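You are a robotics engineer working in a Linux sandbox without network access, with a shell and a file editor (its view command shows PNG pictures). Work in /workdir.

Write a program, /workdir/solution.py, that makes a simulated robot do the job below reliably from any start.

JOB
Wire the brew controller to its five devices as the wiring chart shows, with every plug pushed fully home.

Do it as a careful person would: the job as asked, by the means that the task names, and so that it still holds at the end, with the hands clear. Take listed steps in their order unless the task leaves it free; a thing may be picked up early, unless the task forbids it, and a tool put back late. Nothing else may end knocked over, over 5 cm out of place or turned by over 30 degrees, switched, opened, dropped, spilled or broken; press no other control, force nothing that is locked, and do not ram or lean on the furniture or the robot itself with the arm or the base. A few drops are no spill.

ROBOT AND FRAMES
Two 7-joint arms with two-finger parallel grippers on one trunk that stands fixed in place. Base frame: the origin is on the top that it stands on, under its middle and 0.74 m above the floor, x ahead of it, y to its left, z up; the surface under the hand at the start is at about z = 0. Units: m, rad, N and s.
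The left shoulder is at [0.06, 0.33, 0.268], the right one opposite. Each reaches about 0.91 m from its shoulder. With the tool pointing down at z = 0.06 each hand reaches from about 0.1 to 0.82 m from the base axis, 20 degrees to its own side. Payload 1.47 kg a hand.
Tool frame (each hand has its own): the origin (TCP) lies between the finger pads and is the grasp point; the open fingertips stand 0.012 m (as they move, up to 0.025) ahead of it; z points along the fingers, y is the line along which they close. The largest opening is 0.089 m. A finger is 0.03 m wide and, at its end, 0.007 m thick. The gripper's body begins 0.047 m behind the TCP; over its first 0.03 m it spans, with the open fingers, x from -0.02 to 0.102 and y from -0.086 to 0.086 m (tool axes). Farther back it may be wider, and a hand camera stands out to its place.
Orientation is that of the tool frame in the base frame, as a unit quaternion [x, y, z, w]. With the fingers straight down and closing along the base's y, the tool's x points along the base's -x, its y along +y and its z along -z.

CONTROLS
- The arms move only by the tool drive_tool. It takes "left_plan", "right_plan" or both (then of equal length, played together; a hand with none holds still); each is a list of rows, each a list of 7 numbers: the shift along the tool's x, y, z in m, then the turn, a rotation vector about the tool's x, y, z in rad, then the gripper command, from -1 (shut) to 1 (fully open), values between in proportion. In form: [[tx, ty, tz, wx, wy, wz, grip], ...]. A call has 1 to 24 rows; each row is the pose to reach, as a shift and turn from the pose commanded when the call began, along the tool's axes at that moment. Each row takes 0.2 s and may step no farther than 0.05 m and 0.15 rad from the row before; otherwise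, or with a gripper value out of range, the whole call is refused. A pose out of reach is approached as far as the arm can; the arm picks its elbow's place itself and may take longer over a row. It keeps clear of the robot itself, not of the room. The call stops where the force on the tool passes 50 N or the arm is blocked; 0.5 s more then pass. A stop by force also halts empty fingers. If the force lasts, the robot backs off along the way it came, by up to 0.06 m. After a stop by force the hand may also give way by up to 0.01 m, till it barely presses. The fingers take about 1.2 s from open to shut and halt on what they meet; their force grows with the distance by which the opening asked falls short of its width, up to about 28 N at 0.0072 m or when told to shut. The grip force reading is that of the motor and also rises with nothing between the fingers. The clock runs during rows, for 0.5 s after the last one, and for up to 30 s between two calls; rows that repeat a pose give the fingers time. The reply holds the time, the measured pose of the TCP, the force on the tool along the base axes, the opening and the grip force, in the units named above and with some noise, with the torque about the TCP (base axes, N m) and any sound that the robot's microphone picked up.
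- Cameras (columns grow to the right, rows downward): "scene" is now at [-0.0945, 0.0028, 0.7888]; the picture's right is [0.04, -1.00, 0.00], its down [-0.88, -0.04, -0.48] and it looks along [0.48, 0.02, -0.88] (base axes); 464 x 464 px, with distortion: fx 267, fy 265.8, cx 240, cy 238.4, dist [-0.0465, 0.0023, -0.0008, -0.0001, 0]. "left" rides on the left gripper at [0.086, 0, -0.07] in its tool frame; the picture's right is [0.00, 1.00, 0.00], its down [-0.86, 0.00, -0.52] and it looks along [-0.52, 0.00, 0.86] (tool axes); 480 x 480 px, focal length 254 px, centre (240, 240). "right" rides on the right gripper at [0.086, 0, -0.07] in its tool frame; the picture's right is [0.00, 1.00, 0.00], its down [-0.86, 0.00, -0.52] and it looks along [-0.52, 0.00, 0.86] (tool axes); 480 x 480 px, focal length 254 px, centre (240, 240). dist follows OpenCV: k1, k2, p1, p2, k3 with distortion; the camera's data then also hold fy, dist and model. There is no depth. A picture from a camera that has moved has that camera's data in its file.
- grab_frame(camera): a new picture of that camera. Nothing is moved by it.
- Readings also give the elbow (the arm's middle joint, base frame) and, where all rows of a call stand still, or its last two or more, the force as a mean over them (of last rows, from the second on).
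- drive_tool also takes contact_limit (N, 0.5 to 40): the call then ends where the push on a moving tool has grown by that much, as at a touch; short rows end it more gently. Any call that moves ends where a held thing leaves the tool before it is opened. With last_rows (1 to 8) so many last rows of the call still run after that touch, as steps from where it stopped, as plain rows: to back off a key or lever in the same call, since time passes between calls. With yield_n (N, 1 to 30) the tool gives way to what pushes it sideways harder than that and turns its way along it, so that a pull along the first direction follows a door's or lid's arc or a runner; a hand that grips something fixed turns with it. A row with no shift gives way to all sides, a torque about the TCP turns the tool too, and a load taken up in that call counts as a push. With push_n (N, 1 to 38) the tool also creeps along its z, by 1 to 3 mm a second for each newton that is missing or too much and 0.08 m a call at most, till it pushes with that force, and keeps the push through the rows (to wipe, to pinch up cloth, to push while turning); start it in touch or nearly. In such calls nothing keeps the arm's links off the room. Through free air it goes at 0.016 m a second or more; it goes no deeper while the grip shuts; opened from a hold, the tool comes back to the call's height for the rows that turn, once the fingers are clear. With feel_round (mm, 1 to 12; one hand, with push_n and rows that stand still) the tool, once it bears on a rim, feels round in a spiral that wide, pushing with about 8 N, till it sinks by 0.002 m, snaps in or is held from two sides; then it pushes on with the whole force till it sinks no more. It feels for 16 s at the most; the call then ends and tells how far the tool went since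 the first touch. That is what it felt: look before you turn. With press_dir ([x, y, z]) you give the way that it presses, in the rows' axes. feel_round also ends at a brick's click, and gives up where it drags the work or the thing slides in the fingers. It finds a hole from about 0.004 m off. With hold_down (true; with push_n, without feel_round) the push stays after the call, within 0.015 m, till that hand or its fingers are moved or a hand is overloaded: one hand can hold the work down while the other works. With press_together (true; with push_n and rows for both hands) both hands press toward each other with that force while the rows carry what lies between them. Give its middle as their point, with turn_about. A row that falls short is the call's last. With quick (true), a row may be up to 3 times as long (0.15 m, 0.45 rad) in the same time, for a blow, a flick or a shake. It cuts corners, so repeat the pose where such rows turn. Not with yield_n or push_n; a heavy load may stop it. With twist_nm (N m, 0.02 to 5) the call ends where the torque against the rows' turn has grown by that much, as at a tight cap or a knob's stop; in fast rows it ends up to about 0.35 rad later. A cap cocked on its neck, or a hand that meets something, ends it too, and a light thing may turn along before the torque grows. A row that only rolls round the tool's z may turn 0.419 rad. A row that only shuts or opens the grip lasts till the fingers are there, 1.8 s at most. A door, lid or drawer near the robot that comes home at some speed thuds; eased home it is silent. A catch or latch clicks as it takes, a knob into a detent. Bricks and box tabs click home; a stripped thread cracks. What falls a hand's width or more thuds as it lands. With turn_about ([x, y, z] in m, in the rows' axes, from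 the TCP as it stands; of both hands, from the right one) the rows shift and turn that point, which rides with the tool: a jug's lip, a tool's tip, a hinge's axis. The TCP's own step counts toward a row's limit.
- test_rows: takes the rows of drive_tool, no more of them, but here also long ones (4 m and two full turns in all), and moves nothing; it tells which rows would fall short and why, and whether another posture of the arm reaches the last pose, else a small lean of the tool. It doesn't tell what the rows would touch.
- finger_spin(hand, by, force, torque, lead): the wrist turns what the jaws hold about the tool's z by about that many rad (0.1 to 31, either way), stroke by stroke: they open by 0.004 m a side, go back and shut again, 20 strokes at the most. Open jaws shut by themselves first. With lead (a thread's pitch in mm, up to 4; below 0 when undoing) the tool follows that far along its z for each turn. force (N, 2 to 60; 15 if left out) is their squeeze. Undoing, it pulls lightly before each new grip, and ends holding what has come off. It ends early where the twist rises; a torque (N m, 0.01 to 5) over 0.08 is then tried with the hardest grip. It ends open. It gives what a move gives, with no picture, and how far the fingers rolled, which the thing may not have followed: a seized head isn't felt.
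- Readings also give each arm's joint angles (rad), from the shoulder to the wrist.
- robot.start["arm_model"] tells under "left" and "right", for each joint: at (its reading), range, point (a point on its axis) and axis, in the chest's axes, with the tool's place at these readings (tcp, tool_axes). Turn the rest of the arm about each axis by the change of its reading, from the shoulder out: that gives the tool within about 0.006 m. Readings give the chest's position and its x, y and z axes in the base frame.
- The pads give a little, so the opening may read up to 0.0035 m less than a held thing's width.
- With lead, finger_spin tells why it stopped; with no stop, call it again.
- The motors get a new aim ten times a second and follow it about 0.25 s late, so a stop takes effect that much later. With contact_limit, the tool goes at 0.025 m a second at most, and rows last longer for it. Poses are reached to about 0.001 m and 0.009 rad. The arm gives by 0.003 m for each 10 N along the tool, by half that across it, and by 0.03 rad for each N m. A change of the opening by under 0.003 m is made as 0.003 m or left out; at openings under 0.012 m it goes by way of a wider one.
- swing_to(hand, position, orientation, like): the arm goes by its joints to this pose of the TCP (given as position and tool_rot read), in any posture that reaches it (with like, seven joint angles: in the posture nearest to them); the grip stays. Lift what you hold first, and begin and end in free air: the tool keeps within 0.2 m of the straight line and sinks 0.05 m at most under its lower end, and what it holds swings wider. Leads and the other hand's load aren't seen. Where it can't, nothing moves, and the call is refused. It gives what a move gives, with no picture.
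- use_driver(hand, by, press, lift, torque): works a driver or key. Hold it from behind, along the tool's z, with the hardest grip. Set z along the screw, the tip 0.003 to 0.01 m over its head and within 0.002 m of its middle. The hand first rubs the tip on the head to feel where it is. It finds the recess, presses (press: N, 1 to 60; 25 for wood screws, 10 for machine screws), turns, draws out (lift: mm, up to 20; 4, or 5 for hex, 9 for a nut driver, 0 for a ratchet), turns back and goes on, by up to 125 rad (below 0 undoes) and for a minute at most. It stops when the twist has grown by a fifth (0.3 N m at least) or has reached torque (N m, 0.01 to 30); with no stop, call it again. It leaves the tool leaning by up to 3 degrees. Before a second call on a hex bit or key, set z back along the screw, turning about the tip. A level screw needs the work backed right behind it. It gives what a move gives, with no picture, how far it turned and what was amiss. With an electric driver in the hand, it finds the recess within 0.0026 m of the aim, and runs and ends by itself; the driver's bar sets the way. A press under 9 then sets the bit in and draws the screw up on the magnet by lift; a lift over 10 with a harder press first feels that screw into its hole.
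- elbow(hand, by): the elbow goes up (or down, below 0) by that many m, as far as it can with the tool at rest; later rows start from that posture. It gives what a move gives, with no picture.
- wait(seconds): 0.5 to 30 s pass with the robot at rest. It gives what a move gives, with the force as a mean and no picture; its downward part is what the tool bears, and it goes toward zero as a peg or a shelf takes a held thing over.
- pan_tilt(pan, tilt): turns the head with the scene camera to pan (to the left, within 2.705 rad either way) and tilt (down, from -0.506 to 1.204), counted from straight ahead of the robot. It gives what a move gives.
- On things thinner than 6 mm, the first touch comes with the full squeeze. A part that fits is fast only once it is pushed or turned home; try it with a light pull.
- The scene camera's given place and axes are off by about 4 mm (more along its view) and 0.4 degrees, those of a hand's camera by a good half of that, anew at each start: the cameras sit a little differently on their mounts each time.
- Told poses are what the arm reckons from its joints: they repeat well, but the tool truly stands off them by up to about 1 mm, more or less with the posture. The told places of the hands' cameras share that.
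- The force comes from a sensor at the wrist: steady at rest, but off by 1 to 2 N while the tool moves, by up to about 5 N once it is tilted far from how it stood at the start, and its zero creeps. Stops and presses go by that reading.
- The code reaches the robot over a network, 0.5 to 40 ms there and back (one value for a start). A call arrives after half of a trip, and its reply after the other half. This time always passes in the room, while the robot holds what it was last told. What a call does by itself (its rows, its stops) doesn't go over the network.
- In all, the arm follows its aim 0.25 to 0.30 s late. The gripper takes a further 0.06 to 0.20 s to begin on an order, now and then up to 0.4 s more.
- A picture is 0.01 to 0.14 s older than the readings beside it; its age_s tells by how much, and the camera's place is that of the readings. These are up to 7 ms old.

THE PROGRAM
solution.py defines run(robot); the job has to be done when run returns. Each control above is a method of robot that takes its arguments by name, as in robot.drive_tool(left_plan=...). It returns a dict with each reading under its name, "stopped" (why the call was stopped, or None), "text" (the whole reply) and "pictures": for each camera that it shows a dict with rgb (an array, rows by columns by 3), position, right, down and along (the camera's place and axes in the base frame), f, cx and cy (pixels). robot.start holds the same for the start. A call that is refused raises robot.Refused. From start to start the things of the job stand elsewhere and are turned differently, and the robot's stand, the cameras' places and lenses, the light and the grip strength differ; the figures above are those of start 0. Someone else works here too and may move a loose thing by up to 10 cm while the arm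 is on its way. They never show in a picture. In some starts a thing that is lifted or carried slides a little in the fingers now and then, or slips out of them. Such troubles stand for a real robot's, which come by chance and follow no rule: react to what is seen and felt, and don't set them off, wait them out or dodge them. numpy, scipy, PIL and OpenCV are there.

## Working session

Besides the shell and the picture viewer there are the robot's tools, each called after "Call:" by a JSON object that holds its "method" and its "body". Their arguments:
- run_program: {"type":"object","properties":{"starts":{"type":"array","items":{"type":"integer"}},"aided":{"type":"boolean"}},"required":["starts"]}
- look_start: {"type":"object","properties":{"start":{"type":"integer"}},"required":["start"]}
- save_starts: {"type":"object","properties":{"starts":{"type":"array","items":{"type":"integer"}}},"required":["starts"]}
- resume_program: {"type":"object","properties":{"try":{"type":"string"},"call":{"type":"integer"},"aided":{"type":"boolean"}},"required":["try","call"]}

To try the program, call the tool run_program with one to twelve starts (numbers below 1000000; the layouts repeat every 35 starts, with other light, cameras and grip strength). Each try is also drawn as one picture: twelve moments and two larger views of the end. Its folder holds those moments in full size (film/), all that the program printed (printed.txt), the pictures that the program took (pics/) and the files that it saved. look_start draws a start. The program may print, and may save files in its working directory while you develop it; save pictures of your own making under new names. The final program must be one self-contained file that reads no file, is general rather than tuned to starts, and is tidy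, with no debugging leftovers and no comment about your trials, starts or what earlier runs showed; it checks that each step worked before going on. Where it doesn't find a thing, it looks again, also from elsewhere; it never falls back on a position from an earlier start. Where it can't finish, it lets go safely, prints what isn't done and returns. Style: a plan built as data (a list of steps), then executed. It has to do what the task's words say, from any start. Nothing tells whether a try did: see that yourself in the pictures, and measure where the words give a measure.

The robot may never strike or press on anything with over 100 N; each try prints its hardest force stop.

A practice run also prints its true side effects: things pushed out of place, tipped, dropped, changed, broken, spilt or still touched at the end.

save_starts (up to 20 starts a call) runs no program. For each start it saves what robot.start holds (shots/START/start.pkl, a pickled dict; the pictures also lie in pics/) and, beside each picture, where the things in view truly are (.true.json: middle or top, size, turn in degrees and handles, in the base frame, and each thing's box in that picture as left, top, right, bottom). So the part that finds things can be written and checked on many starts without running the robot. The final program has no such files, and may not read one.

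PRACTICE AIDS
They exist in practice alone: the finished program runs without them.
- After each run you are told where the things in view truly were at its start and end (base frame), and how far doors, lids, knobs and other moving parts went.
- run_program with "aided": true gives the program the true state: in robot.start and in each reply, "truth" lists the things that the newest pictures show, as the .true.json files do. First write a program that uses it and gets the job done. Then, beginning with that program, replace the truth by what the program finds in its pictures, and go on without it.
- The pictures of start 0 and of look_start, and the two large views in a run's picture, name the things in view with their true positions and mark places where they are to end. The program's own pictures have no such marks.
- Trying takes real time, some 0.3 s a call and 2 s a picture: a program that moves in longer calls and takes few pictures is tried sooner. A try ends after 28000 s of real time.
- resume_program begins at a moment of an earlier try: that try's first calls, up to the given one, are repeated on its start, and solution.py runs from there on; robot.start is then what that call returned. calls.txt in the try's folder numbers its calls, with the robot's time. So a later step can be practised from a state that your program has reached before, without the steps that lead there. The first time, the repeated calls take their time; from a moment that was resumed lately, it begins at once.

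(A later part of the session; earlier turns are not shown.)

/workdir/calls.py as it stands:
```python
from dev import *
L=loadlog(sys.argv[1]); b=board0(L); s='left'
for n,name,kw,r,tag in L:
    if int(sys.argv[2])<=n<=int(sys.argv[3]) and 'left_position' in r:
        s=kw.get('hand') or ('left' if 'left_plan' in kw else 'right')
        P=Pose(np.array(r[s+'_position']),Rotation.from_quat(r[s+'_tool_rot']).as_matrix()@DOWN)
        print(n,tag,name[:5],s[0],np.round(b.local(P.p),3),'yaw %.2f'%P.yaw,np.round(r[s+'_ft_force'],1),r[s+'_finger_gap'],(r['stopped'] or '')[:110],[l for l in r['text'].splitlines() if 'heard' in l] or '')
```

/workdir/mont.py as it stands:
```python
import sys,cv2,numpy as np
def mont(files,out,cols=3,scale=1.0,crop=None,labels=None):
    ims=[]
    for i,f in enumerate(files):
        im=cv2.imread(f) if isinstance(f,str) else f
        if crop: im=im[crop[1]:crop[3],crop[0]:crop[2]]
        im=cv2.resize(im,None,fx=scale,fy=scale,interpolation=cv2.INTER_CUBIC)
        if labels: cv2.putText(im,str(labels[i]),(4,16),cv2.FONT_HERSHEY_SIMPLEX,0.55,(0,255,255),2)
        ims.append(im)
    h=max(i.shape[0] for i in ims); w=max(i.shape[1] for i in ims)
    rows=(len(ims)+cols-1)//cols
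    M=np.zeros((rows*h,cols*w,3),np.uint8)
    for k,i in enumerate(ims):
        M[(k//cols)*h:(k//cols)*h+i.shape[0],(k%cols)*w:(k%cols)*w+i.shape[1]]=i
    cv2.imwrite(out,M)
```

Call:
{"method": "run_program", "body": {"starts": [11,12,13,14,15,16,17,18,19,0], "aided": true}}

```text
start 11: the program ran to its end; ended at 1147 s after 695 calls; force stops 0; side effects: none; picture: runs/023_start11/film.png
truly, at the start (base frame, m): red lead middle [0.274, 0.178, 0.003]; red plug middle [0.395, 0.234, 0.007], turned -80.0 degrees; red plug middle [0.407, 0.167, 0.007], turned -80.0 degrees; black lead middle [0.223, 0.036, 0.005]; black plug middle [0.342, 0.098, 0.007], turned -79.0 degrees; black plug middle [0.354, 0.025, 0.007], turned -76.0 degrees; blue lead middle [0.306, 0.03, 0.004]; blue plug middle [0.441, 0.042, 0.007], turned -101.0 degrees; blue plug middle [0.428, -0.025, 0.007], turned -91.0 degrees; white lead middle [0.235, -0.21, 0.003]; white plug middle [0.327, -0.114, 0.007], turned -59.0 degrees; white plug middle [0.362, -0.172, 0.007], turned -59.0 degrees; yellow lead middle [0.284, -0.407, 0.003]; yellow plug middle [0.393, -0.327, 0.007], turned -69.0 degrees; yellow plug middle [0.418, -0.391, 0.007], turned -69.0 degrees; wiring chart middle [0.673, -0.171, 0.133], turned -91.0 degrees
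truly, at the end (base frame, m): red lead middle [0.327, 0.083, 0.018]; red plug middle [0.452, 0.128, 0.042], turned -90.0 degrees; red plug middle [0.452, 0.024, 0.042], turned -90.0 degrees; black lead middle [0.34, 0.114, 0.024]; black plug middle [0.452, 0.24, 0.042], turned -90.0 degrees; black plug middle [0.451, -0.013, 0.042], turned -90.0 degrees; blue lead middle [0.382, -0.215, 0.034]; blue plug middle [0.454, -0.087, 0.042], turned -89.0 degrees; blue plug middle [0.454, -0.352, 0.042], turned -91.0 degrees; white lead middle [0.328, -0.167, 0.015]; white plug middle [0.451, -0.124, 0.042], turned -90.0 degrees; white plug middle [0.451, -0.202, 0.042], turned -90.0 degrees; yellow lead middle [0.382, -0.154, 0.031]; yellow plug middle [0.454, -0.05, 0.042], turned -90.0 degrees; yellow plug middle [0.454, -0.282, 0.042], turned -90.0 degrees; stick thermometer middle [0.405, 0.55, 0.067], turned -90.0 degrees
Trying anew: the fingers can't get down round the lead.
Trying anew: stopped in row 2 (left hand): the force on the tool changed by as much as was asked; the commanded pose now lies on the row's line, as far along as the tool got.
Trying anew: stopped in row 1 (left hand): the force on the tool changed by as much as was asked; the commanded pose now lies on the row's line, as far along as the tool got.
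All ten plugs are home.

start 12: the program ran to its end; ended at 637 s after 401 calls; force stops 0; side effects: none; picture: runs/023_start12/film.png
truly, at the start (base frame, m): red lead middle [0.29, 0.157, 0.003]; red plug middle [0.416, 0.199, 0.007], turned -87.0 degrees; red plug middle [0.421, 0.131, 0.007], turned -87.0 degrees; black lead middle [0.273, 0.127, 0.003]; black plug middle [0.401, 0.164, 0.007], turned -89.0 degrees; black plug middle [0.402, 0.096, 0.007], turned -89.0 degrees; blue lead middle [0.29, -0.005, 0.003]; blue plug middle [0.41, 0.057, 0.007], turned -77.0 degrees; blue plug middle [0.426, -0.009, 0.007], turned -77.0 degrees; white lead middle [0.173, -0.009, 0.004]; white plug middle [0.308, -0.022, 0.009], turned -109.0 degrees; white plug middle [0.28, -0.078, 0.007], turned -107.0 degrees; yellow lead middle [0.19, -0.234, 0.003]; yellow plug middle [0.324, -0.237, 0.007], turned -106.0 degrees; yellow plug middle [0.306, -0.302, 0.007], turned -106.0 degrees; wiring chart middle [0.676, -0.006, 0.133], turned -91.0 degrees
truly, at the end (base frame, m): red lead middle [0.327, 0.118, 0.019]; red plug middle [0.452, 0.178, 0.042], turned -90.0 degrees; red plug middle [0.452, 0.074, 0.042], turned -90.0 degrees; black lead middle [0.339, 0.164, 0.023]; black plug middle [0.452, 0.29, 0.042], turned -89.0 degrees; black plug middle [0.452, 0.037, 0.042], turned -91.0 degrees; blue lead middle [0.341, -0.169, 0.023]; blue plug middle [0.454, -0.037, 0.042], turned -90.0 degrees; blue plug middle [0.453, -0.302, 0.042], turned -91.0 degrees; white lead middle [0.296, -0.03, 0.013]; white plug middle [0.451, -0.074, 0.043], turned -90.0 degrees; white plug middle [0.306, -0.144, 0.007], turned -135.0 degrees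; yellow lead middle [0.19, -0.234, 0.003]; yellow plug middle [0.324, -0.237, 0.007], turned -106.0 degrees; yellow plug middle [0.306, -0.302, 0.007], turned -106.0 degrees; wiring chart middle [0.676, -0.006, 0.133], turned -91.0 degrees
Traceback (most recent call last):
  File "solution.py", line 1504, in run
    try: fn(R)
         ~~^^^
  File "solution.py", line 1469, in run
    bench.work()
    ~~~~~~~~~~^^
  File "solution.py", line 1451, in work
    (self.fetch if step.state == LOOSE else self.press_home)(step)
    ~~~~~~~~~~~~~~~~~~~~~~~~~~~~~~~~~~~~~~~~~~~~~~~~~~~~~~~~^^^^^^
  File "solution.py", line 1428, in fetch
    self.let_go(arm, hold)
    ~~~~~~~~~~~^^^^^^^^^^^
  File "solution.py", line 1404, in let_go
    arm.rise(self.board, CLEAR_Z)
    ~~~~~~~~^^^^^^^^^^^^^^^^^^^^^
  File "solution.py", line 1059, in rise
    self.shed_cord(board, attempt)
    ~~~~~~~~~~~~~~^^^^^^^^^^^^^^^^
  File "solution.py", line 1072, in shed_cord
    for pose in (aside, aside.level)[slack.p[2] < 0.11:]:
                ~~~~~~~~~~~~~~~~~~~~^^^^^^^^^^^^^^^^^^^^
TypeError: slice indices must be integers or None or have an __index__ method

start 13: the program ran to its end; ended at 840 s after 515 calls; force stops 0; side effects: blue lead is still touched; white lead is still touched; picture: runs/023_start13/film.png
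truly, at the start (base frame, m): red lead middle [0.184, 0.188, 0.003]; red plug middle [0.3, 0.253, 0.007], turned -76.0 degrees; red plug middle [0.317, 0.187, 0.007], turned -76.0 degrees; black lead middle [0.254, 0.099, 0.004]; black plug middle [0.38, 0.139, 0.007], turned -86.0 degrees; black plug middle [0.385, 0.071, 0.007], turned -88.0 degrees; blue lead middle [0.282, 0.031, 0.003]; blue plug middle [0.413, 0.0, 0.007], turned -111.0 degrees; blue plug middle [0.383, -0.059, 0.007], turned -118.0 degrees; white lead middle [0.298, -0.116, 0.004]; white plug middle [0.432, -0.122, 0.007], turned -108.0 degrees; white plug middle [0.41, -0.186, 0.007], turned -108.0 degrees; yellow lead middle [0.17, -0.113, 0.003]; yellow plug middle [0.302, -0.142, 0.007], turned -117.0 degrees; yellow plug middle [0.271, -0.203, 0.007], turned -117.0 degrees; wiring chart middle [0.673, -0.002, 0.133], turned -91.0 degrees
truly, at the end (base frame, m): red lead middle [0.326, 0.122, 0.02]; red plug middle [0.452, 0.178, 0.042], turned -90.0 degrees; red plug middle [0.452, 0.074, 0.042], turned -90.0 degrees; black lead middle [0.34, 0.163, 0.019]; black plug middle [0.452, 0.29, 0.042], turned -90.0 degrees; black plug middle [0.452, 0.037, 0.042], turned -90.0 degrees; blue lead middle [0.347, -0.176, 0.075]; blue plug middle [0.454, -0.037, 0.042], turned -88.0 degrees; blue plug middle [0.454, -0.301, 0.042], turned -92.0 degrees; white lead middle [0.337, -0.099, 0.079]; white plug middle [0.451, -0.074, 0.042], turned -89.0 degrees; white plug middle [0.451, -0.152, 0.042], turned -90.0 degrees; yellow lead middle [0.171, -0.116, 0.003]; yellow plug middle [0.297, -0.137, 0.007], turned -109.0 degrees; yellow plug middle [0.296, -0.164, 0.007], turned -105.0 degrees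; airlock bell middle [0.395, 0.385, 0.019], turned -90.0 degrees
Trying anew: stopped in row 3 (right hand): the force on the tool changed by as much as was asked; the commanded pose now lies on the row's line, as far along as the tool got.
Traceback (most recent call last):
  File "solution.py", line 1415, in fetch
    arm.creep(self.board @ pose)
    ~~~~~~~~~^^^^^^^^^^^^^^^^^^^
  File "solution.py", line 1003, in creep
    raise Setback(stop or "the hand falls short of its goal")
<run_path>.Setback: stopped in row 1 (right hand): the force on the tool changed by as much as was asked; the commanded pose now lies on the row's line, as far along as the tool got

During handling of the above exception, another exception occurred:

Traceback (most recent call last):
  File "solution.py", line 1504, in run
    try: fn(R)
         ~~^^^
  File "solution.py", line 1469, in run
    bench.work()
    ~~~~~~~~~~^^
  File "solution.py", line 1451, in work
    (self.fetch if step.state == LOOSE else self.press_home)(step)
    ~~~~~~~~~~~~~~~~~~~~~~~~~~~~~~~~~~~~~~~~~~~~~~~~~~~~~~~~^^^^^^
  File "solution.py", line 1428, in fetch
    self.let_go(arm, hold)
    ~~~~~~~~~~~^^^^^^^^^^^
  File "solution.py", line 1404, in let_go
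    arm.rise(self.board, CLEAR_Z)
    ~~~~~~~~^^^^^^^^^^^^^^^^^^^^^
  File "solution.py", line 1059, in rise
    self.shed_cord(board, attempt)
    ~~~~~~~~~~~~~~^^^^^^^^^^^^^^^^
  File "solution.py", line 1072, in shed_cord
    for pose in (aside, aside.level)[slack.p[2] < 0.11:]:
                ~~~~~~~~~~~~~~~~~~~~^^^^^^^^^^^^^^^^^^^^
TypeError: slice indices must be integers or None or have an __index__ method

start 14: the program ran to its end; ended at 954 s after 574 calls; force stops 0; side effects: none; picture: runs/023_start14/film.png
truly, at the start (base frame, m): red lead middle [0.255, 0.355, 0.003]; red plug middle [0.388, 0.351, 0.007], turned -106.0 degrees; red plug middle [0.368, 0.286, 0.007], turned -106.0 degrees; black lead middle [0.264, 0.14, 0.003]; black plug middle [0.386, 0.194, 0.007], turned -81.0 degrees; black plug middle [0.396, 0.127, 0.007], turned -81.0 degrees; blue lead middle [0.299, 0.026, 0.003]; blue plug middle [0.425, 0.074, 0.007], turned -84.0 degrees; blue plug middle [0.432, 0.006, 0.007], turned -84.0 degrees; white lead middle [0.326, -0.086, 0.003]; white plug middle [0.452, -0.044, 0.007], turned -87.0 degrees; white plug middle [0.456, -0.112, 0.007], turned -87.0 degrees; yellow lead middle [0.209, -0.105, 0.004]; yellow plug middle [0.343, -0.098, 0.007], turned -102.0 degrees; yellow plug middle [0.33, -0.165, 0.007], turned -102.0 degrees; airlock bell middle [0.355, 0.435, 0.019], turned -90.0 degrees
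truly, at the end (base frame, m): red lead middle [0.375, 0.173, 0.02]; red plug middle [0.501, 0.228, 0.041], turned -90.0 degrees; red plug middle [0.5, 0.124, 0.042], turned -90.0 degrees; black lead middle [0.39, 0.213, 0.02]; black plug middle [0.502, 0.34, 0.042], turned -90.0 degrees; black plug middle [0.502, 0.087, 0.042], turned -90.0 degrees; blue lead middle [0.393, -0.113, 0.023]; blue plug middle [0.504, 0.013, 0.042], turned -90.0 degrees; blue plug middle [0.504, -0.252, 0.042], turned -91.0 degrees; white lead middle [0.376, -0.057, 0.017]; white plug middle [0.501, -0.024, 0.042], turned -90.0 degrees; white plug middle [0.501, -0.102, 0.042], turned -90.0 degrees; yellow lead middle [0.389, -0.078, 0.021]; yellow plug middle [0.504, 0.05, 0.042], turned -90.0 degrees; yellow plug middle [0.504, -0.182, 0.042], turned -90.0 degrees; airlock bell middle [0.355, 0.435, 0.019], turned -90.0 degrees
All ten plugs are home.

start 15: the program ran to its end; ended at 1259 s after 711 calls; force stops 0; side effects: none; picture: runs/023_start15/film.png
truly, at the start (base frame, m): red lead middle [0.247, 0.162, 0.004]; red plug middle [0.382, 0.196, 0.007], turned -87.0 degrees; red plug middle [0.367, 0.108, 0.007], turned -92.0 degrees; black lead middle [0.346, 0.111, 0.003]; black plug middle [0.454, 0.176, 0.007], turned -82.0 degrees; black plug middle [0.483, 0.114, 0.007], turned -73.0 degrees; blue lead middle [0.329, -0.008, 0.003]; blue plug middle [0.461, 0.022, 0.007], turned -92.0 degrees; blue plug middle [0.459, -0.046, 0.007], turned -92.0 degrees; white lead middle [0.321, -0.118, 0.003]; white plug middle [0.449, -0.081, 0.007], turned -89.0 degrees; white plug middle [0.45, -0.149, 0.007], turned -89.0 degrees; yellow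 lead middle [0.255, -0.304, 0.003]; yellow plug middle [0.35, -0.208, 0.007], turned -59.0 degrees; yellow plug middle [0.384, -0.267, 0.007], turned -59.0 degrees; airlock bell middle [0.445, 0.385, 0.019], turned -90.0 degrees
truly, at the end (base frame, m): red lead middle [0.377, 0.117, 0.018]; red plug middle [0.502, 0.178, 0.042], turned -90.0 degrees; red plug middle [0.502, 0.074, 0.042], turned -90.0 degrees; black lead middle [0.389, 0.165, 0.022]; black plug middle [0.502, 0.29, 0.042], turned -90.0 degrees; black plug middle [0.502, 0.037, 0.042], turned -91.0 degrees; blue lead middle [0.392, -0.172, 0.022]; blue plug middle [0.504, -0.037, 0.042], turned -90.0 degrees; blue plug middle [0.504, -0.302, 0.042], turned -90.0 degrees; white lead middle [0.377, -0.098, 0.019]; white plug middle [0.501, -0.074, 0.042], turned -90.0 degrees; white plug middle [0.501, -0.152, 0.043], turned -90.0 degrees; yellow lead middle [0.387, -0.116, 0.023]; yellow plug middle [0.504, 0.0, 0.042], turned -90.0 degrees; yellow plug middle [0.504, -0.232, 0.042], turned -90.0 degrees; airlock bell middle [0.355, 0.385, 0.019], turned -90.0 degrees
Trying anew: the plug doesn't go home.
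All ten plugs are home.

start 16: the program ran to its end; ended at 1009 s after 599 calls; force stops 0; side effects: none; picture: runs/023_start16/film.png
truly, at the start (base frame, m): red lead middle [0.329, 0.342, 0.003]; red plug middle [0.466, 0.352, 0.007], turned -109.0 degrees; red plug middle [0.443, 0.288, 0.007], turned -109.0 degrees; black lead middle [0.229, 0.176, 0.003]; black plug middle [0.361, 0.185, 0.007], turned -101.0 degrees; black plug middle [0.348, 0.118, 0.007], turned -101.0 degrees; blue lead middle [0.297, 0.073, 0.003]; blue plug middle [0.432, 0.105, 0.007], turned -97.0 degrees; blue plug middle [0.423, 0.037, 0.007], turned -97.0 degrees; white lead middle [0.233, -0.118, 0.003]; white plug middle [0.361, -0.086, 0.007], turned -91.0 degrees; white plug middle [0.36, -0.154, 0.007], turned -91.0 degrees; yellow lead middle [0.305, -0.306, 0.003]; yellow plug middle [0.387, -0.199, 0.007], turned -52.0 degrees; yellow plug middle [0.429, -0.253, 0.007], turned -52.0 degrees; airlock bell middle [0.395, 0.385, 0.019], turned -90.0 degrees
truly, at the end (base frame, m): red lead middle [0.341, 0.114, 0.019]; red plug middle [0.451, 0.178, 0.041], turned -89.0 degrees; red plug middle [0.452, 0.074, 0.042], turned -90.0 degrees; black lead middle [0.339, 0.162, 0.025]; black plug middle [0.451, 0.29, 0.042], turned -90.0 degrees; black plug middle [0.452, 0.037, 0.042], turned -90.0 degrees; blue lead middle [0.378, -0.143, 0.038]; blue plug middle [0.454, -0.037, 0.042], turned -90.0 degrees; blue plug middle [0.454, -0.302, 0.042], turned -90.0 degrees; white lead middle [0.326, -0.118, 0.019]; white plug middle [0.451, -0.074, 0.042], turned -90.0 degrees; white plug middle [0.451, -0.152, 0.042], turned -90.0 degrees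; yellow lead middle [0.337, -0.121, 0.024]; yellow plug middle [0.454, 0.0, 0.042], turned -90.0 degrees; yellow plug middle [0.454, -0.232, 0.042], turned -90.0 degrees; airlock bell middle [0.392, 0.397, 0.019], turned -104.0 degrees
All ten plugs are home.

start 17: the program ran to its end; ended at 1620 s after 993 calls; force stops 0; side effects: blue lead is still touched; white lead is still touched; picture: runs/023_start17/film.png
truly, at the start (base frame, m): red lead middle [0.146, 0.165, 0.003]; red plug middle [0.274, 0.201, 0.007], turned -89.0 degrees; red plug middle [0.275, 0.133, 0.007], turned -89.0 degrees; black lead middle [0.195, 0.037, 0.003]; black plug middle [0.322, 0.074, 0.007], turned -88.0 degrees; black plug middle [0.324, 0.006, 0.007], turned -88.0 degrees; blue lead middle [0.282, -0.088, 0.004]; blue plug middle [0.405, -0.039, 0.007], turned -84.0 degrees; blue plug middle [0.418, -0.106, 0.007], turned -84.0 degrees; white lead middle [0.264, -0.115, 0.005]; white plug middle [0.404, -0.152, 0.007], turned -114.0 degrees; white plug middle [0.347, -0.204, 0.007], turned -115.0 degrees; yellow lead middle [0.284, -0.311, 0.003]; yellow plug middle [0.419, -0.32, 0.007], turned -108.0 degrees; yellow plug middle [0.397, -0.385, 0.007], turned -108.0 degrees; airlock bell middle [0.395, 0.335, 0.019], turned -90.0 degrees
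truly, at the end (base frame, m): red lead middle [0.326, 0.072, 0.021]; red plug middle [0.452, 0.128, 0.042], turned -90.0 degrees; red plug middle [0.452, 0.024, 0.042], turned -90.0 degrees; black lead middle [0.34, 0.114, 0.02]; black plug middle [0.452, 0.24, 0.042], turned -90.0 degrees; black plug middle [0.452, -0.013, 0.042], turned -90.0 degrees; blue lead middle [0.347, -0.224, 0.08]; blue plug middle [0.454, -0.087, 0.042], turned -88.0 degrees; white lead middle [0.307, -0.21, 0.057]; yellow lead middle [0.297, -0.306, 0.016]; yellow plug middle [0.337, -0.225, 0.012], turned -79.0 degrees; yellow plug middle [0.454, -0.282, 0.042], turned -90.0 degrees; stick thermometer middle [0.405, 0.55, 0.067], turned -90.0 degrees; airlock bell middle [0.395, 0.335, 0.019], turned -90.0 degrees; airlock lid middle [0.395, 0.412, 0.011], turned -90.0 degrees; airlock bell middle [0.305, 0.335, 0.019], turned -90.0 degrees
Trying anew: the plug doesn't go home.
Trying anew: the fingers can't get down round the lead.
Trying anew: the fingers can't get down round the lead.
Trying anew: no hand can get at the plug.
Trying anew: no hand can get at the plug.
Trying anew: no hand can get at the plug.
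Trying anew: no hand can get at the plug.
Trying anew: no hand can get at the plug.
Trying anew: no hand can get at the plug.
Trying anew: no hand can get at the plug.
Trying anew: no hand can get at the plug.
Trying anew: the plug is not where it was seen.
Trying anew: no hand can get at the plug.
Trying anew: the fingers can't get down round the lead.
Trying anew: the fingers don't hold the lead as they should.
Traceback (most recent call last):
  File "solution.py", line 1504, in run
    try: fn(R)
         ~~^^^
  File "solution.py", line 1469, in run
    bench.work()
    ~~~~~~~~~~^^
  File "solution.py", line 1451, in work
    (self.fetch if step.state == LOOSE else self.press_home)(step)
    ~~~~~~~~~~~~~~~~~~~~~~~~~~~~~~~~~~~~~~~~~~~~~~~~~~~~~~~~^^^^^^
  File "solution.py", line 1428, in fetch
    self.let_go(arm, hold)
    ~~~~~~~~~~~^^^^^^^^^^^
  File "solution.py", line 1404, in let_go
    arm.rise(self.board, CLEAR_Z)
    ~~~~~~~~^^^^^^^^^^^^^^^^^^^^^
  File "solution.py", line 1059, in rise
    self.shed_cord(board, attempt)
    ~~~~~~~~~~~~~~^^^^^^^^^^^^^^^^
  File "solution.py", line 1072, in shed_cord
    for pose in (aside, aside.level)[slack.p[2] < 0.11:]:
                ~~~~~~~~~~~~~~~~~~~~^^^^^^^^^^^^^^^^^^^^
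TypeError: slice indices must be integers or None or have an __index__ method

start 18: the program ran to its end; ended at 1106 s after 655 calls; force stops 0; side effects: none; picture: runs/023_start18/film.png
truly, at the start (base frame, m): red lead middle [0.297, 0.247, 0.003]; red plug middle [0.427, 0.22, 0.007], turned -117.0 degrees; red plug middle [0.397, 0.159, 0.007], turned -117.0 degrees; black lead middle [0.346, 0.102, 0.003]; black plug middle [0.472, 0.16, 0.007], turned -94.0 degrees; black plug middle [0.468, 0.092, 0.007], turned -94.0 degrees; blue lead middle [0.343, -0.041, 0.003]; blue plug middle [0.474, -0.012, 0.007], turned -87.0 degrees; blue plug middle [0.474, -0.07, 0.007], turned -91.0 degrees; white lead middle [0.339, -0.095, 0.005]; white plug middle [0.466, -0.139, 0.007], turned -120.0 degrees; white plug middle [0.425, -0.194, 0.007], turned -122.0 degrees; yellow lead middle [0.27, -0.318, 0.003]; yellow plug middle [0.398, -0.275, 0.007], turned -86.0 degrees; yellow plug middle [0.403, -0.343, 0.007], turned -86.0 degrees; airlock bell middle [0.355, 0.335, 0.019], turned -90.0 degrees
truly, at the end (base frame, m): red lead middle [0.376, 0.08, 0.019]; red plug middle [0.502, 0.128, 0.042], turned -90.0 degrees; red plug middle [0.502, 0.024, 0.042], turned -90.0 degrees; black lead middle [0.392, 0.103, 0.022]; black plug middle [0.501, 0.24, 0.041], turned -90.0 degrees; black plug middle [0.502, -0.013, 0.042], turned -91.0 degrees; blue lead middle [0.392, -0.21, 0.025]; blue plug middle [0.504, -0.087, 0.042], turned -90.0 degrees; blue plug middle [0.504, -0.352, 0.042], turned -91.0 degrees; white lead middle [0.376, -0.17, 0.017]; white plug middle [0.501, -0.124, 0.042], turned -89.0 degrees; white plug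 middle [0.501, -0.202, 0.042], turned -90.0 degrees; yellow lead middle [0.389, -0.179, 0.023]; yellow plug middle [0.503, -0.05, 0.042], turned -90.0 degrees; yellow plug middle [0.504, -0.282, 0.042], turned -90.0 degrees; stick thermometer middle [0.455, 0.55, 0.067], turned -90.0 degrees
All ten plugs are home.

start 19: the program ran to its end; ended at 1387 s after 804 calls; force stops 0; side effects: none; picture: runs/023_start19/film.png
truly, at the start (base frame, m): red lead middle [0.265, 0.213, 0.003]; red plug middle [0.376, 0.286, 0.007], turned -71.0 degrees; red plug middle [0.398, 0.222, 0.007], turned -71.0 degrees; black lead middle [0.223, 0.159, 0.004]; black plug middle [0.357, 0.159, 0.007], turned -101.0 degrees; black plug middle [0.34, 0.102, 0.007], turned -102.0 degrees; blue lead middle [0.307, 0.074, 0.003]; blue plug middle [0.441, 0.09, 0.007], turned -99.0 degrees; blue plug middle [0.43, 0.023, 0.007], turned -99.0 degrees; white lead middle [0.29, -0.089, 0.003]; white plug middle [0.418, -0.124, 0.007], turned -120.0 degrees; white plug middle [0.383, -0.182, 0.007], turned -120.0 degrees; yellow lead middle [0.322, -0.383, 0.003]; yellow plug middle [0.409, -0.279, 0.007], turned -54.0 degrees; yellow plug middle [0.448, -0.335, 0.007], turned -55.0 degrees; airlock bell middle [0.395, 0.385, 0.019], turned -90.0 degrees
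truly, at the end (base frame, m): red lead middle [0.342, 0.101, 0.023]; red plug middle [0.451, 0.177, 0.042], turned -88.0 degrees; red plug middle [0.451, 0.074, 0.041], turned -90.0 degrees; black lead middle [0.34, 0.159, 0.02]; black plug middle [0.452, 0.29, 0.042], turned -89.0 degrees; black plug middle [0.451, 0.037, 0.042], turned -91.0 degrees; blue lead middle [0.382, -0.191, 0.029]; blue plug middle [0.454, -0.037, 0.042], turned -89.0 degrees; blue plug middle [0.454, -0.302, 0.042], turned -90.0 degrees; white lead middle [0.326, -0.113, 0.017]; white plug middle [0.451, -0.074, 0.041], turned -91.0 degrees; white plug middle [0.451, -0.152, 0.042], turned -90.0 degrees; yellow lead middle [0.34, -0.118, 0.018]; yellow plug middle [0.454, 0.0, 0.042], turned -90.0 degrees; yellow plug middle [0.454, -0.232, 0.042], turned -90.0 degrees; airlock bell middle [0.395, 0.385, 0.019], turned -90.0 degrees
Trying anew: the fingers can't get down round the lead.
Trying anew: the fingers don't hold the lead as they should.
Trying anew: the plug doesn't go home.
All ten plugs are home.

start 0: the program ran to its end; ended at 899 s after 520 calls; force stops 0; side effects: blue lead is still touched; picture: runs/023_start0/film.png
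truly, at the start (base frame, m): red lead middle [0.263, 0.216, 0.003]; red plug middle [0.388, 0.271, 0.007], turned -79.0 degrees; red plug middle [0.391, 0.205, 0.007], turned -80.0 degrees; black lead middle [0.279, 0.141, 0.004]; black plug middle [0.403, 0.142, 0.007], turned -105.0 degrees; black plug middle [0.404, 0.079, 0.007], turned -105.0 degrees; blue lead middle [0.296, 0.038, 0.003]; blue plug middle [0.431, 0.027, 0.007], turned -109.0 degrees; blue plug middle [0.409, -0.037, 0.007], turned -109.0 degrees; white lead middle [0.261, -0.125, 0.003]; white plug middle [0.391, -0.095, 0.007], turned -92.0 degrees; white plug middle [0.388, -0.163, 0.007], turned -92.0 degrees; yellow lead middle [0.175, -0.219, 0.003]; yellow plug middle [0.309, -0.208, 0.007], turned -100.0 degrees; yellow plug middle [0.298, -0.275, 0.007], turned -100.0 degrees; airlock bell middle [0.395, 0.385, 0.019], turned -90.0 degrees
truly, at the end (base frame, m): red lead middle [0.365, 0.185, 0.027]; red plug middle [0.452, 0.178, 0.042], turned -90.0 degrees; red plug middle [0.452, 0.075, 0.042], turned -91.0 degrees; black lead middle [0.353, 0.156, 0.025]; black plug middle [0.451, 0.29, 0.043], turned -90.0 degrees; black plug middle [0.452, 0.037, 0.042], turned -90.0 degrees; blue lead middle [0.344, -0.181, 0.074]; blue plug middle [0.454, -0.038, 0.042], turned -87.0 degrees; blue plug middle [0.454, -0.301, 0.042], turned -92.0 degrees; white lead middle [0.326, -0.112, 0.019]; white plug middle [0.451, -0.074, 0.042], turned -90.0 degrees; white plug middle [0.451, -0.152, 0.042], turned -90.0 degrees; yellow lead middle [0.167, -0.219, 0.003]; yellow plug middle [0.294, -0.205, 0.007], turned -102.0 degrees; yellow plug middle [0.298, -0.275, 0.007], turned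 -100.0 degrees; airlock bell middle [0.395, 0.385, 0.019], turned -90.0 degrees
Traceback (most recent call last):
  File "solution.py", line 1415, in fetch
    arm.creep(self.board @ pose)
    ~~~~~~~~~^^^^^^^^^^^^^^^^^^^
  File "solution.py", line 1003, in creep
    raise Setback(stop or "the hand falls short of its goal")
<run_path>.Setback: stopped in row 2 (right hand): the force on the tool changed by as much as was asked; the commanded pose now lies on the row's line, as far along as the tool got

During handling of the above exception, another exception occurred:

Traceback (most recent call last):
  File "solution.py", line 1504, in run
    try: fn(R)
         ~~^^^
  File "solution.py", line 1469, in run
    bench.work()
    ~~~~~~~~~~^^
  File "solution.py", line 1451, in work
    (self.fetch if step.state == LOOSE else self.press_home)(step)
    ~~~~~~~~~~~~~~~~~~~~~~~~~~~~~~~~~~~~~~~~~~~~~~~~~~~~~~~~^^^^^^
  File "solution.py", line 1428, in fetch
    self.let_go(arm, hold)
    ~~~~~~~~~~~^^^^^^^^^^^
  File "solution.py", line 1404, in let_go
    arm.rise(self.board, CLEAR_Z)
    ~~~~~~~~^^^^^^^^^^^^^^^^^^^^^
  File "solution.py", line 1059, in rise
    self.shed_cord(board, attempt)
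    ~~~~~~~~~~~~~~^^^^^^^^^^^^^^^^
  File "solution.py", line 1072, in shed_cord
    for pose in (aside, aside.level)[slack.p[2] < 0.11:]:
                ~~~~~~~~~~~~~~~~~~~~^^^^^^^^^^^^^^^^^^^^
TypeError: slice indices must be integers or None or have an __index__ method
```

```bash
cd /workdir; for s in 0 12 13 17; do echo "### $s"; n=$(grep -c . runs/023_start$s/calls.txt); grep -B7 snag runs/023_start$s/dev.txt | cut -c1-150 | tail -8; python calls.py runs/023_start$s $((n-16)) $n | cut -c1-110; done; python - <<'E'
import cv2,glob
from mont import mont
ims=[]
for s in (0,12,13,17):
    im=cv2.imread(f'/workdir/runs/023_start{s}/film.png'); ims.append(im[600:,100:540]); ims.append(im[600:,740:1180])
mont(ims,'tmp/a.png',4,1.0)
E
ls runs/023_start0/film
```

```text
### 0
== 487 yellow controller TEMP [-0.144, -0.2095] -0.17  unseen []
  choose 501 right cost 3.20 mess 0.00 cord 0.054 z 0.001     to [-0.2, -0.186]
  seen yellow 0.73 tilt 90 err [1.0, -0.4, -0.6] -2
  choose 505 right cost 2.32 mess 0.11 grip -0.020  (0.03, 0.0, 0.0)   to None
  seen yellow 0.75 tilt 90 err [1.0, -0.4, -0.6] -2
  choose 509 right cost 2.66 mess 0.18 grip -0.020  (0.03, 0.0, 0.0)   to None
  gap 0.0133 [-0.0002, -0.0006, 0.0004]
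  snag [-0.1771, -0.2019, 0.102] [6.9, 0.3, -2.1]
504 side yellow drive r [-0.218 -0.197  0.215] yaw -0.19 [0.1 0.2 0.2] 0.0161  
506 close yellow swing r [-0.164 -0.207  0.18 ] yaw -0.20 [0.  0.3 0.1] 0.0161  
507 close yellow drive r [-0.164 -0.206  0.15 ] yaw -0.20 [0.  0.1 0.2] 0.0241  
508 close yellow drive r [-0.164 -0.206  0.15 ] yaw -0.20 [0.1 0.1 0. ] 0.0241  
510 take drive r [-0.135 -0.212  0.11 ] yaw -0.20 [0.4 0.  0.2] 0.0241  
511 take drive r [-0.135 -0.212  0.11 ] yaw -0.20 [0.  0.1 0.3] 0.0241  
512 take drive r [-0.134 -0.212  0.028] yaw -0.20 [0.  0.  0.2] 0.0241  
513 take drive r [-0.164 -0.207  0.028] yaw -0.20 [0.2 0.1 0.4] 0.0241  
514 take drive r [-0.164 -0.207  0.028] yaw -0.20 [0.3 0.  0.2] 0.0133  
515 take drive r [-0.179 -0.202  0.03 ] yaw -0.21 [ 2.8 -0.5  0.4] 0.0133 stopped in row 2 (right hand): the f
516 letgo drive r [-0.179 -0.202  0.03 ] yaw -0.21 [2.7 0.8 0.7] 0.0217  
517 letgo drive r [-0.178 -0.202  0.087] yaw -0.21 [ 3.9  0.3 -0.6] 0.0217 stopped in row 5 (right hand): the 
518 letgo drive r [-0.177 -0.202  0.102] yaw -0.21 [ 6.9  0.3 -2.1] 0.0217 stopped in row 3 (right hand): the 
519 letgo drive r [-0.177 -0.202  0.101] yaw -0.21 [ 8.2  0.2 -2.3] 0.0217  
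520 letgo drive r [-0.171 -0.2    0.102] yaw -0.21 [11.5  4.9 -4.5] 0.0693  
### 12
== 358 white controller FAN [-0.108, -0.1086] -0.55  unseen []
  choose 364 right cost 1.65 mess 0.07 grip -0.023  (0.015, 0.0, 0.0)  pitch -0.18 to None
  seen white 0.81 tilt 81 err [1.8, -0.2, -1.5] 1
  choose 368 right cost 1.53 mess 0.06 grip -0.020  (0.015, 0.0, 0.0)   to None
  gap 0.0168 [-0.0001, 0.0005, 0.0003]
   touch [7.6, 0.1, 0.1] [0.1, 0.0, -0.1] [-0.4, 0.2, 0.1] 
   pushed [15.1, 0.5, 2.1] [0.0, -4.6, 0.2] [-20.5, -0.6, 2.9] ['heard: snap']
  snag [-0.0167, -0.0735, 0.0751] [-3.4, 0.8, 0.4]
385 push drive r [-0.028 -0.074  0.063] yaw -0.00 [-8.7 -2.   4.1] 0.0168  
386 push drive r [-0.028 -0.074  0.063] yaw 0.01 [-12.1  -1.7   5.7] 0.0168  
387 push drive r [-0.028 -0.074  0.064] yaw 0.00 [-15.   -1.4   5.4] 0.0168  
388 push drive r [-0.026 -0.074  0.065] yaw -0.00 [-13.9  -1.    5.2] 0.0168  
389 push drive r [-0.026 -0.074  0.064] yaw 0.00 [-15.   -1.3   4.7] 0.0168  
390 push drive r [-0.026 -0.074  0.064] yaw 0.00 [-17.7   0.1   5. ] 0.0168  
391 push drive r [-0.023 -0.074  0.063] yaw 0.00 [-12.9   0.8   0.2] 0.0168  ['heard: snap']
392 push drive r [-0.023 -0.074  0.063] yaw -0.00 [-16.3  -0.9   1.2] 0.0168  
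393 push drive r [-0.023 -0.074  0.063] yaw 0.00 [-20.2  -0.1   2.4] 0.0168  
394 push drive r [-0.023 -0.074  0.063] yaw 0.00 [-12.1   1.5  -1.5] 0.0168  
395 push drive r [-0.023 -0.074  0.063] yaw 0.00 [-5.6  2.6 -4.4] 0.0168  
396 push drive r [-0.023 -0.074  0.063] yaw -0.00 [-2.4  1.9 -6.1] 0.0168  
397 push drive r [-0.023 -0.074  0.063] yaw -0.00 [-4.8  0.4 -1.5] 0.0168  
398 letgo drive r [-0.023 -0.074  0.062] yaw -0.00 [-0.1  0.5 -0.4] 0.026  
399 letgo drive r [-0.021 -0.074  0.071] yaw -0.01 [-2.3  0.1 -0.9] 0.026 stopped in row 2 (right hand): the f
400 letgo drive r [-0.022 -0.074  0.075] yaw -0.01 [-3.4  0.8  0.4] 0.026 stopped in row 2 (right hand): the f
401 letgo drive r [-0.074 -0.074  0.075] yaw -0.01 [ 0.   0.6 -0.2] 0.026  
### 13
== 480 yellow TEMP [-0.1543, -0.1666] -0.25  unseen []
  choose 491 right cost 3.18 mess 0.00 cord 0.062 z 0.001     to [-0.207, -0.163]
  seen yellow 0.72 tilt 90 err [0.6, 0.2, -0.5] 0
  choose 499 right cost 2.34 mess 0.10 grip -0.020 tight (0.015, 0.0, 0.0)   to None
  seen yellow 0.71 tilt 90 err [0.5, -0.1, -0.5] 0
  choose 503 right cost 2.64 mess 0.17 grip -0.020 tight (0.015, 0.0, 0.0)   to None
  gap 0.0127 [0.0034, -0.0001, 0.002]
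  snag [-0.1717, -0.1629, 0.1281] [6.1, -1.7, -2.3]
500 close yellow swing r [-0.173 -0.164  0.18 ] yaw -0.26 [-0.5  0.5 -0.1] 0.016  
501 close yellow drive r [-0.173 -0.164  0.15 ] yaw -0.27 [-0.4  0.1  0.3] 0.0189  
502 close yellow drive r [-0.173 -0.164  0.15 ] yaw -0.27 [-0.6  0.3  0.4] 0.0189  
504 take drive r [-0.158 -0.168  0.11 ] yaw -0.26 [-0.4  0.3  0.2] 0.0189  
505 take drive r [-0.158 -0.168  0.11 ] yaw -0.26 [-0.7  0.6 -0.1] 0.0189  
506 take drive r [-0.158 -0.167  0.028] yaw -0.26 [-0.3  0.3  0.5] 0.0189  
507 take drive r [-0.17  -0.165  0.03 ] yaw -0.26 [-0.1 -1.5  3.9] 0.0189 stopped in row 2 (right hand): the f
508 take drive r [-0.17  -0.165  0.03 ] yaw -0.26 [-0.1  0.2  3.1] 0.0192  
509 take drive r [-0.169 -0.164  0.031] yaw -0.26 [-0.3  1.2  3.9] 0.0127  
510 take drive r [-0.174 -0.165  0.03 ] yaw -0.26 [-0.7 -1.1  4.5] 0.0127 stopped in row 1 (right hand): the f
511 letgo drive r [-0.175 -0.165  0.03 ] yaw -0.26 [0.2 0.  0.2] 0.022  
512 letgo drive r [-0.172 -0.164  0.118] yaw -0.26 [ 2.8 -1.4 -1.1] 0.022 stopped in row 6 (right hand): the f
513 letgo drive r [-0.171 -0.165  0.128] yaw -0.26 [ 6.1 -1.7 -2.3] 0.022 stopped in row 2 (right hand): the f
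514 letgo drive r [-0.172 -0.164  0.12 ] yaw -0.26 [ 4.1 -1.9 -1.2] 0.022  
515 letgo drive r [-0.17  -0.163  0.12 ] yaw -0.25 [ 6.3  4.5 -2.8] 0.0696  
### 17
== 954 yellow controller TEMP [-0.0214, -0.2106] 0.27  unseen []
  choose 967 right cost 7.32 mess 0.64 cord 0.118 z 0.001    pitch -0.08 to [-0.16, -0.229]
  seen yellow 0.58 tilt 85 err [-0.1, 0.7, -0.5] 0
  choose 972 right cost 5.57 mess 0.29 cord 0.062 z 0.006     to [-0.167, -0.182]
  seen yellow 0.64 tilt 85 err [0.1, 0.4, -0.5] 1
  choose 980 right cost 4.71 mess 0.20 cord 0.062 z 0.005     to [-0.167, -0.181]
  gap 0.0036 [-0.0002, -0.0003, -0.0003]
  snag [-0.1624, -0.1813, 0.1355] [3.9, -1.9, -2.1]
977 close yellow swing r [-0.098 -0.235  0.225] yaw 0.23 [-1.   0.7  0.6] 0.0156  
978 close yellow drive r [-0.098 -0.234  0.224] yaw 0.22 [-1.   0.5  0.7] 0.0156  
979 close yellow drive r [-0.098 -0.234  0.224] yaw 0.22 [-1.1  0.4  0.6] 0.0156  
981 take drive r [-0.098 -0.234  0.11 ] yaw 0.27 [-1.1  0.4  0.7] 0.0156  
982 take drive r [-0.098 -0.234  0.11 ] yaw 0.27 [-1.   0.5  0.7] 0.0156  
983 take drive r [-0.098 -0.235  0.03 ] yaw 0.27 [-0.9  0.4  0.8] 0.0156  
984 take drive r [-0.098 -0.235  0.03 ] yaw 0.27 [-1.2  0.4  0.7] 0.0036  
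985 take drive r [-0.151 -0.249  0.032] yaw 0.27 [1.2 0.  0.9] 0.0036  
986 take drive r [-0.151 -0.251  0.09 ] yaw 0.27 [ 2.3 -0.1 -0.7] 0.0036  
987 lay drive r [-0.108 -0.163  0.09 ] yaw -0.02 [-0.8 -0.4  0.1] 0.0036  
988 lay drive r [-0.165 -0.181  0.03 ] yaw -0.02 [0.  0.1 1.6] 0.0036 stopped in row 8 (right hand): the force
989 letgo drive r [-0.165 -0.181  0.03 ] yaw -0.02 [-1.1  0.4  0.7] 0.0133  
990 letgo drive r [-0.164 -0.182  0.12 ] yaw -0.01 [ 1.1 -0.6 -0.6] 0.0137 stopped in row 6 (right hand): the 
991 letgo drive r [-0.162 -0.182  0.136] yaw -0.02 [ 3.9 -1.9 -2.1] 0.0137 stopped in row 3 (right hand): the 
992 letgo drive r [-0.165 -0.181  0.12 ] yaw -0.02 [-0.1  0.4  0.4] 0.0137  
993 letgo drive r [-0.163 -0.182  0.12 ] yaw -0.02 [ 5.2  1.5 -2.7] 0.0696  
00_0s.png
01_38s.png
02_62s.png
03_98s.png
04_144s.png
05_213s.png
06_266s.png
07_379s.png
08_488s.png
09_687s.png
10_802s.png
11_899s.png
```

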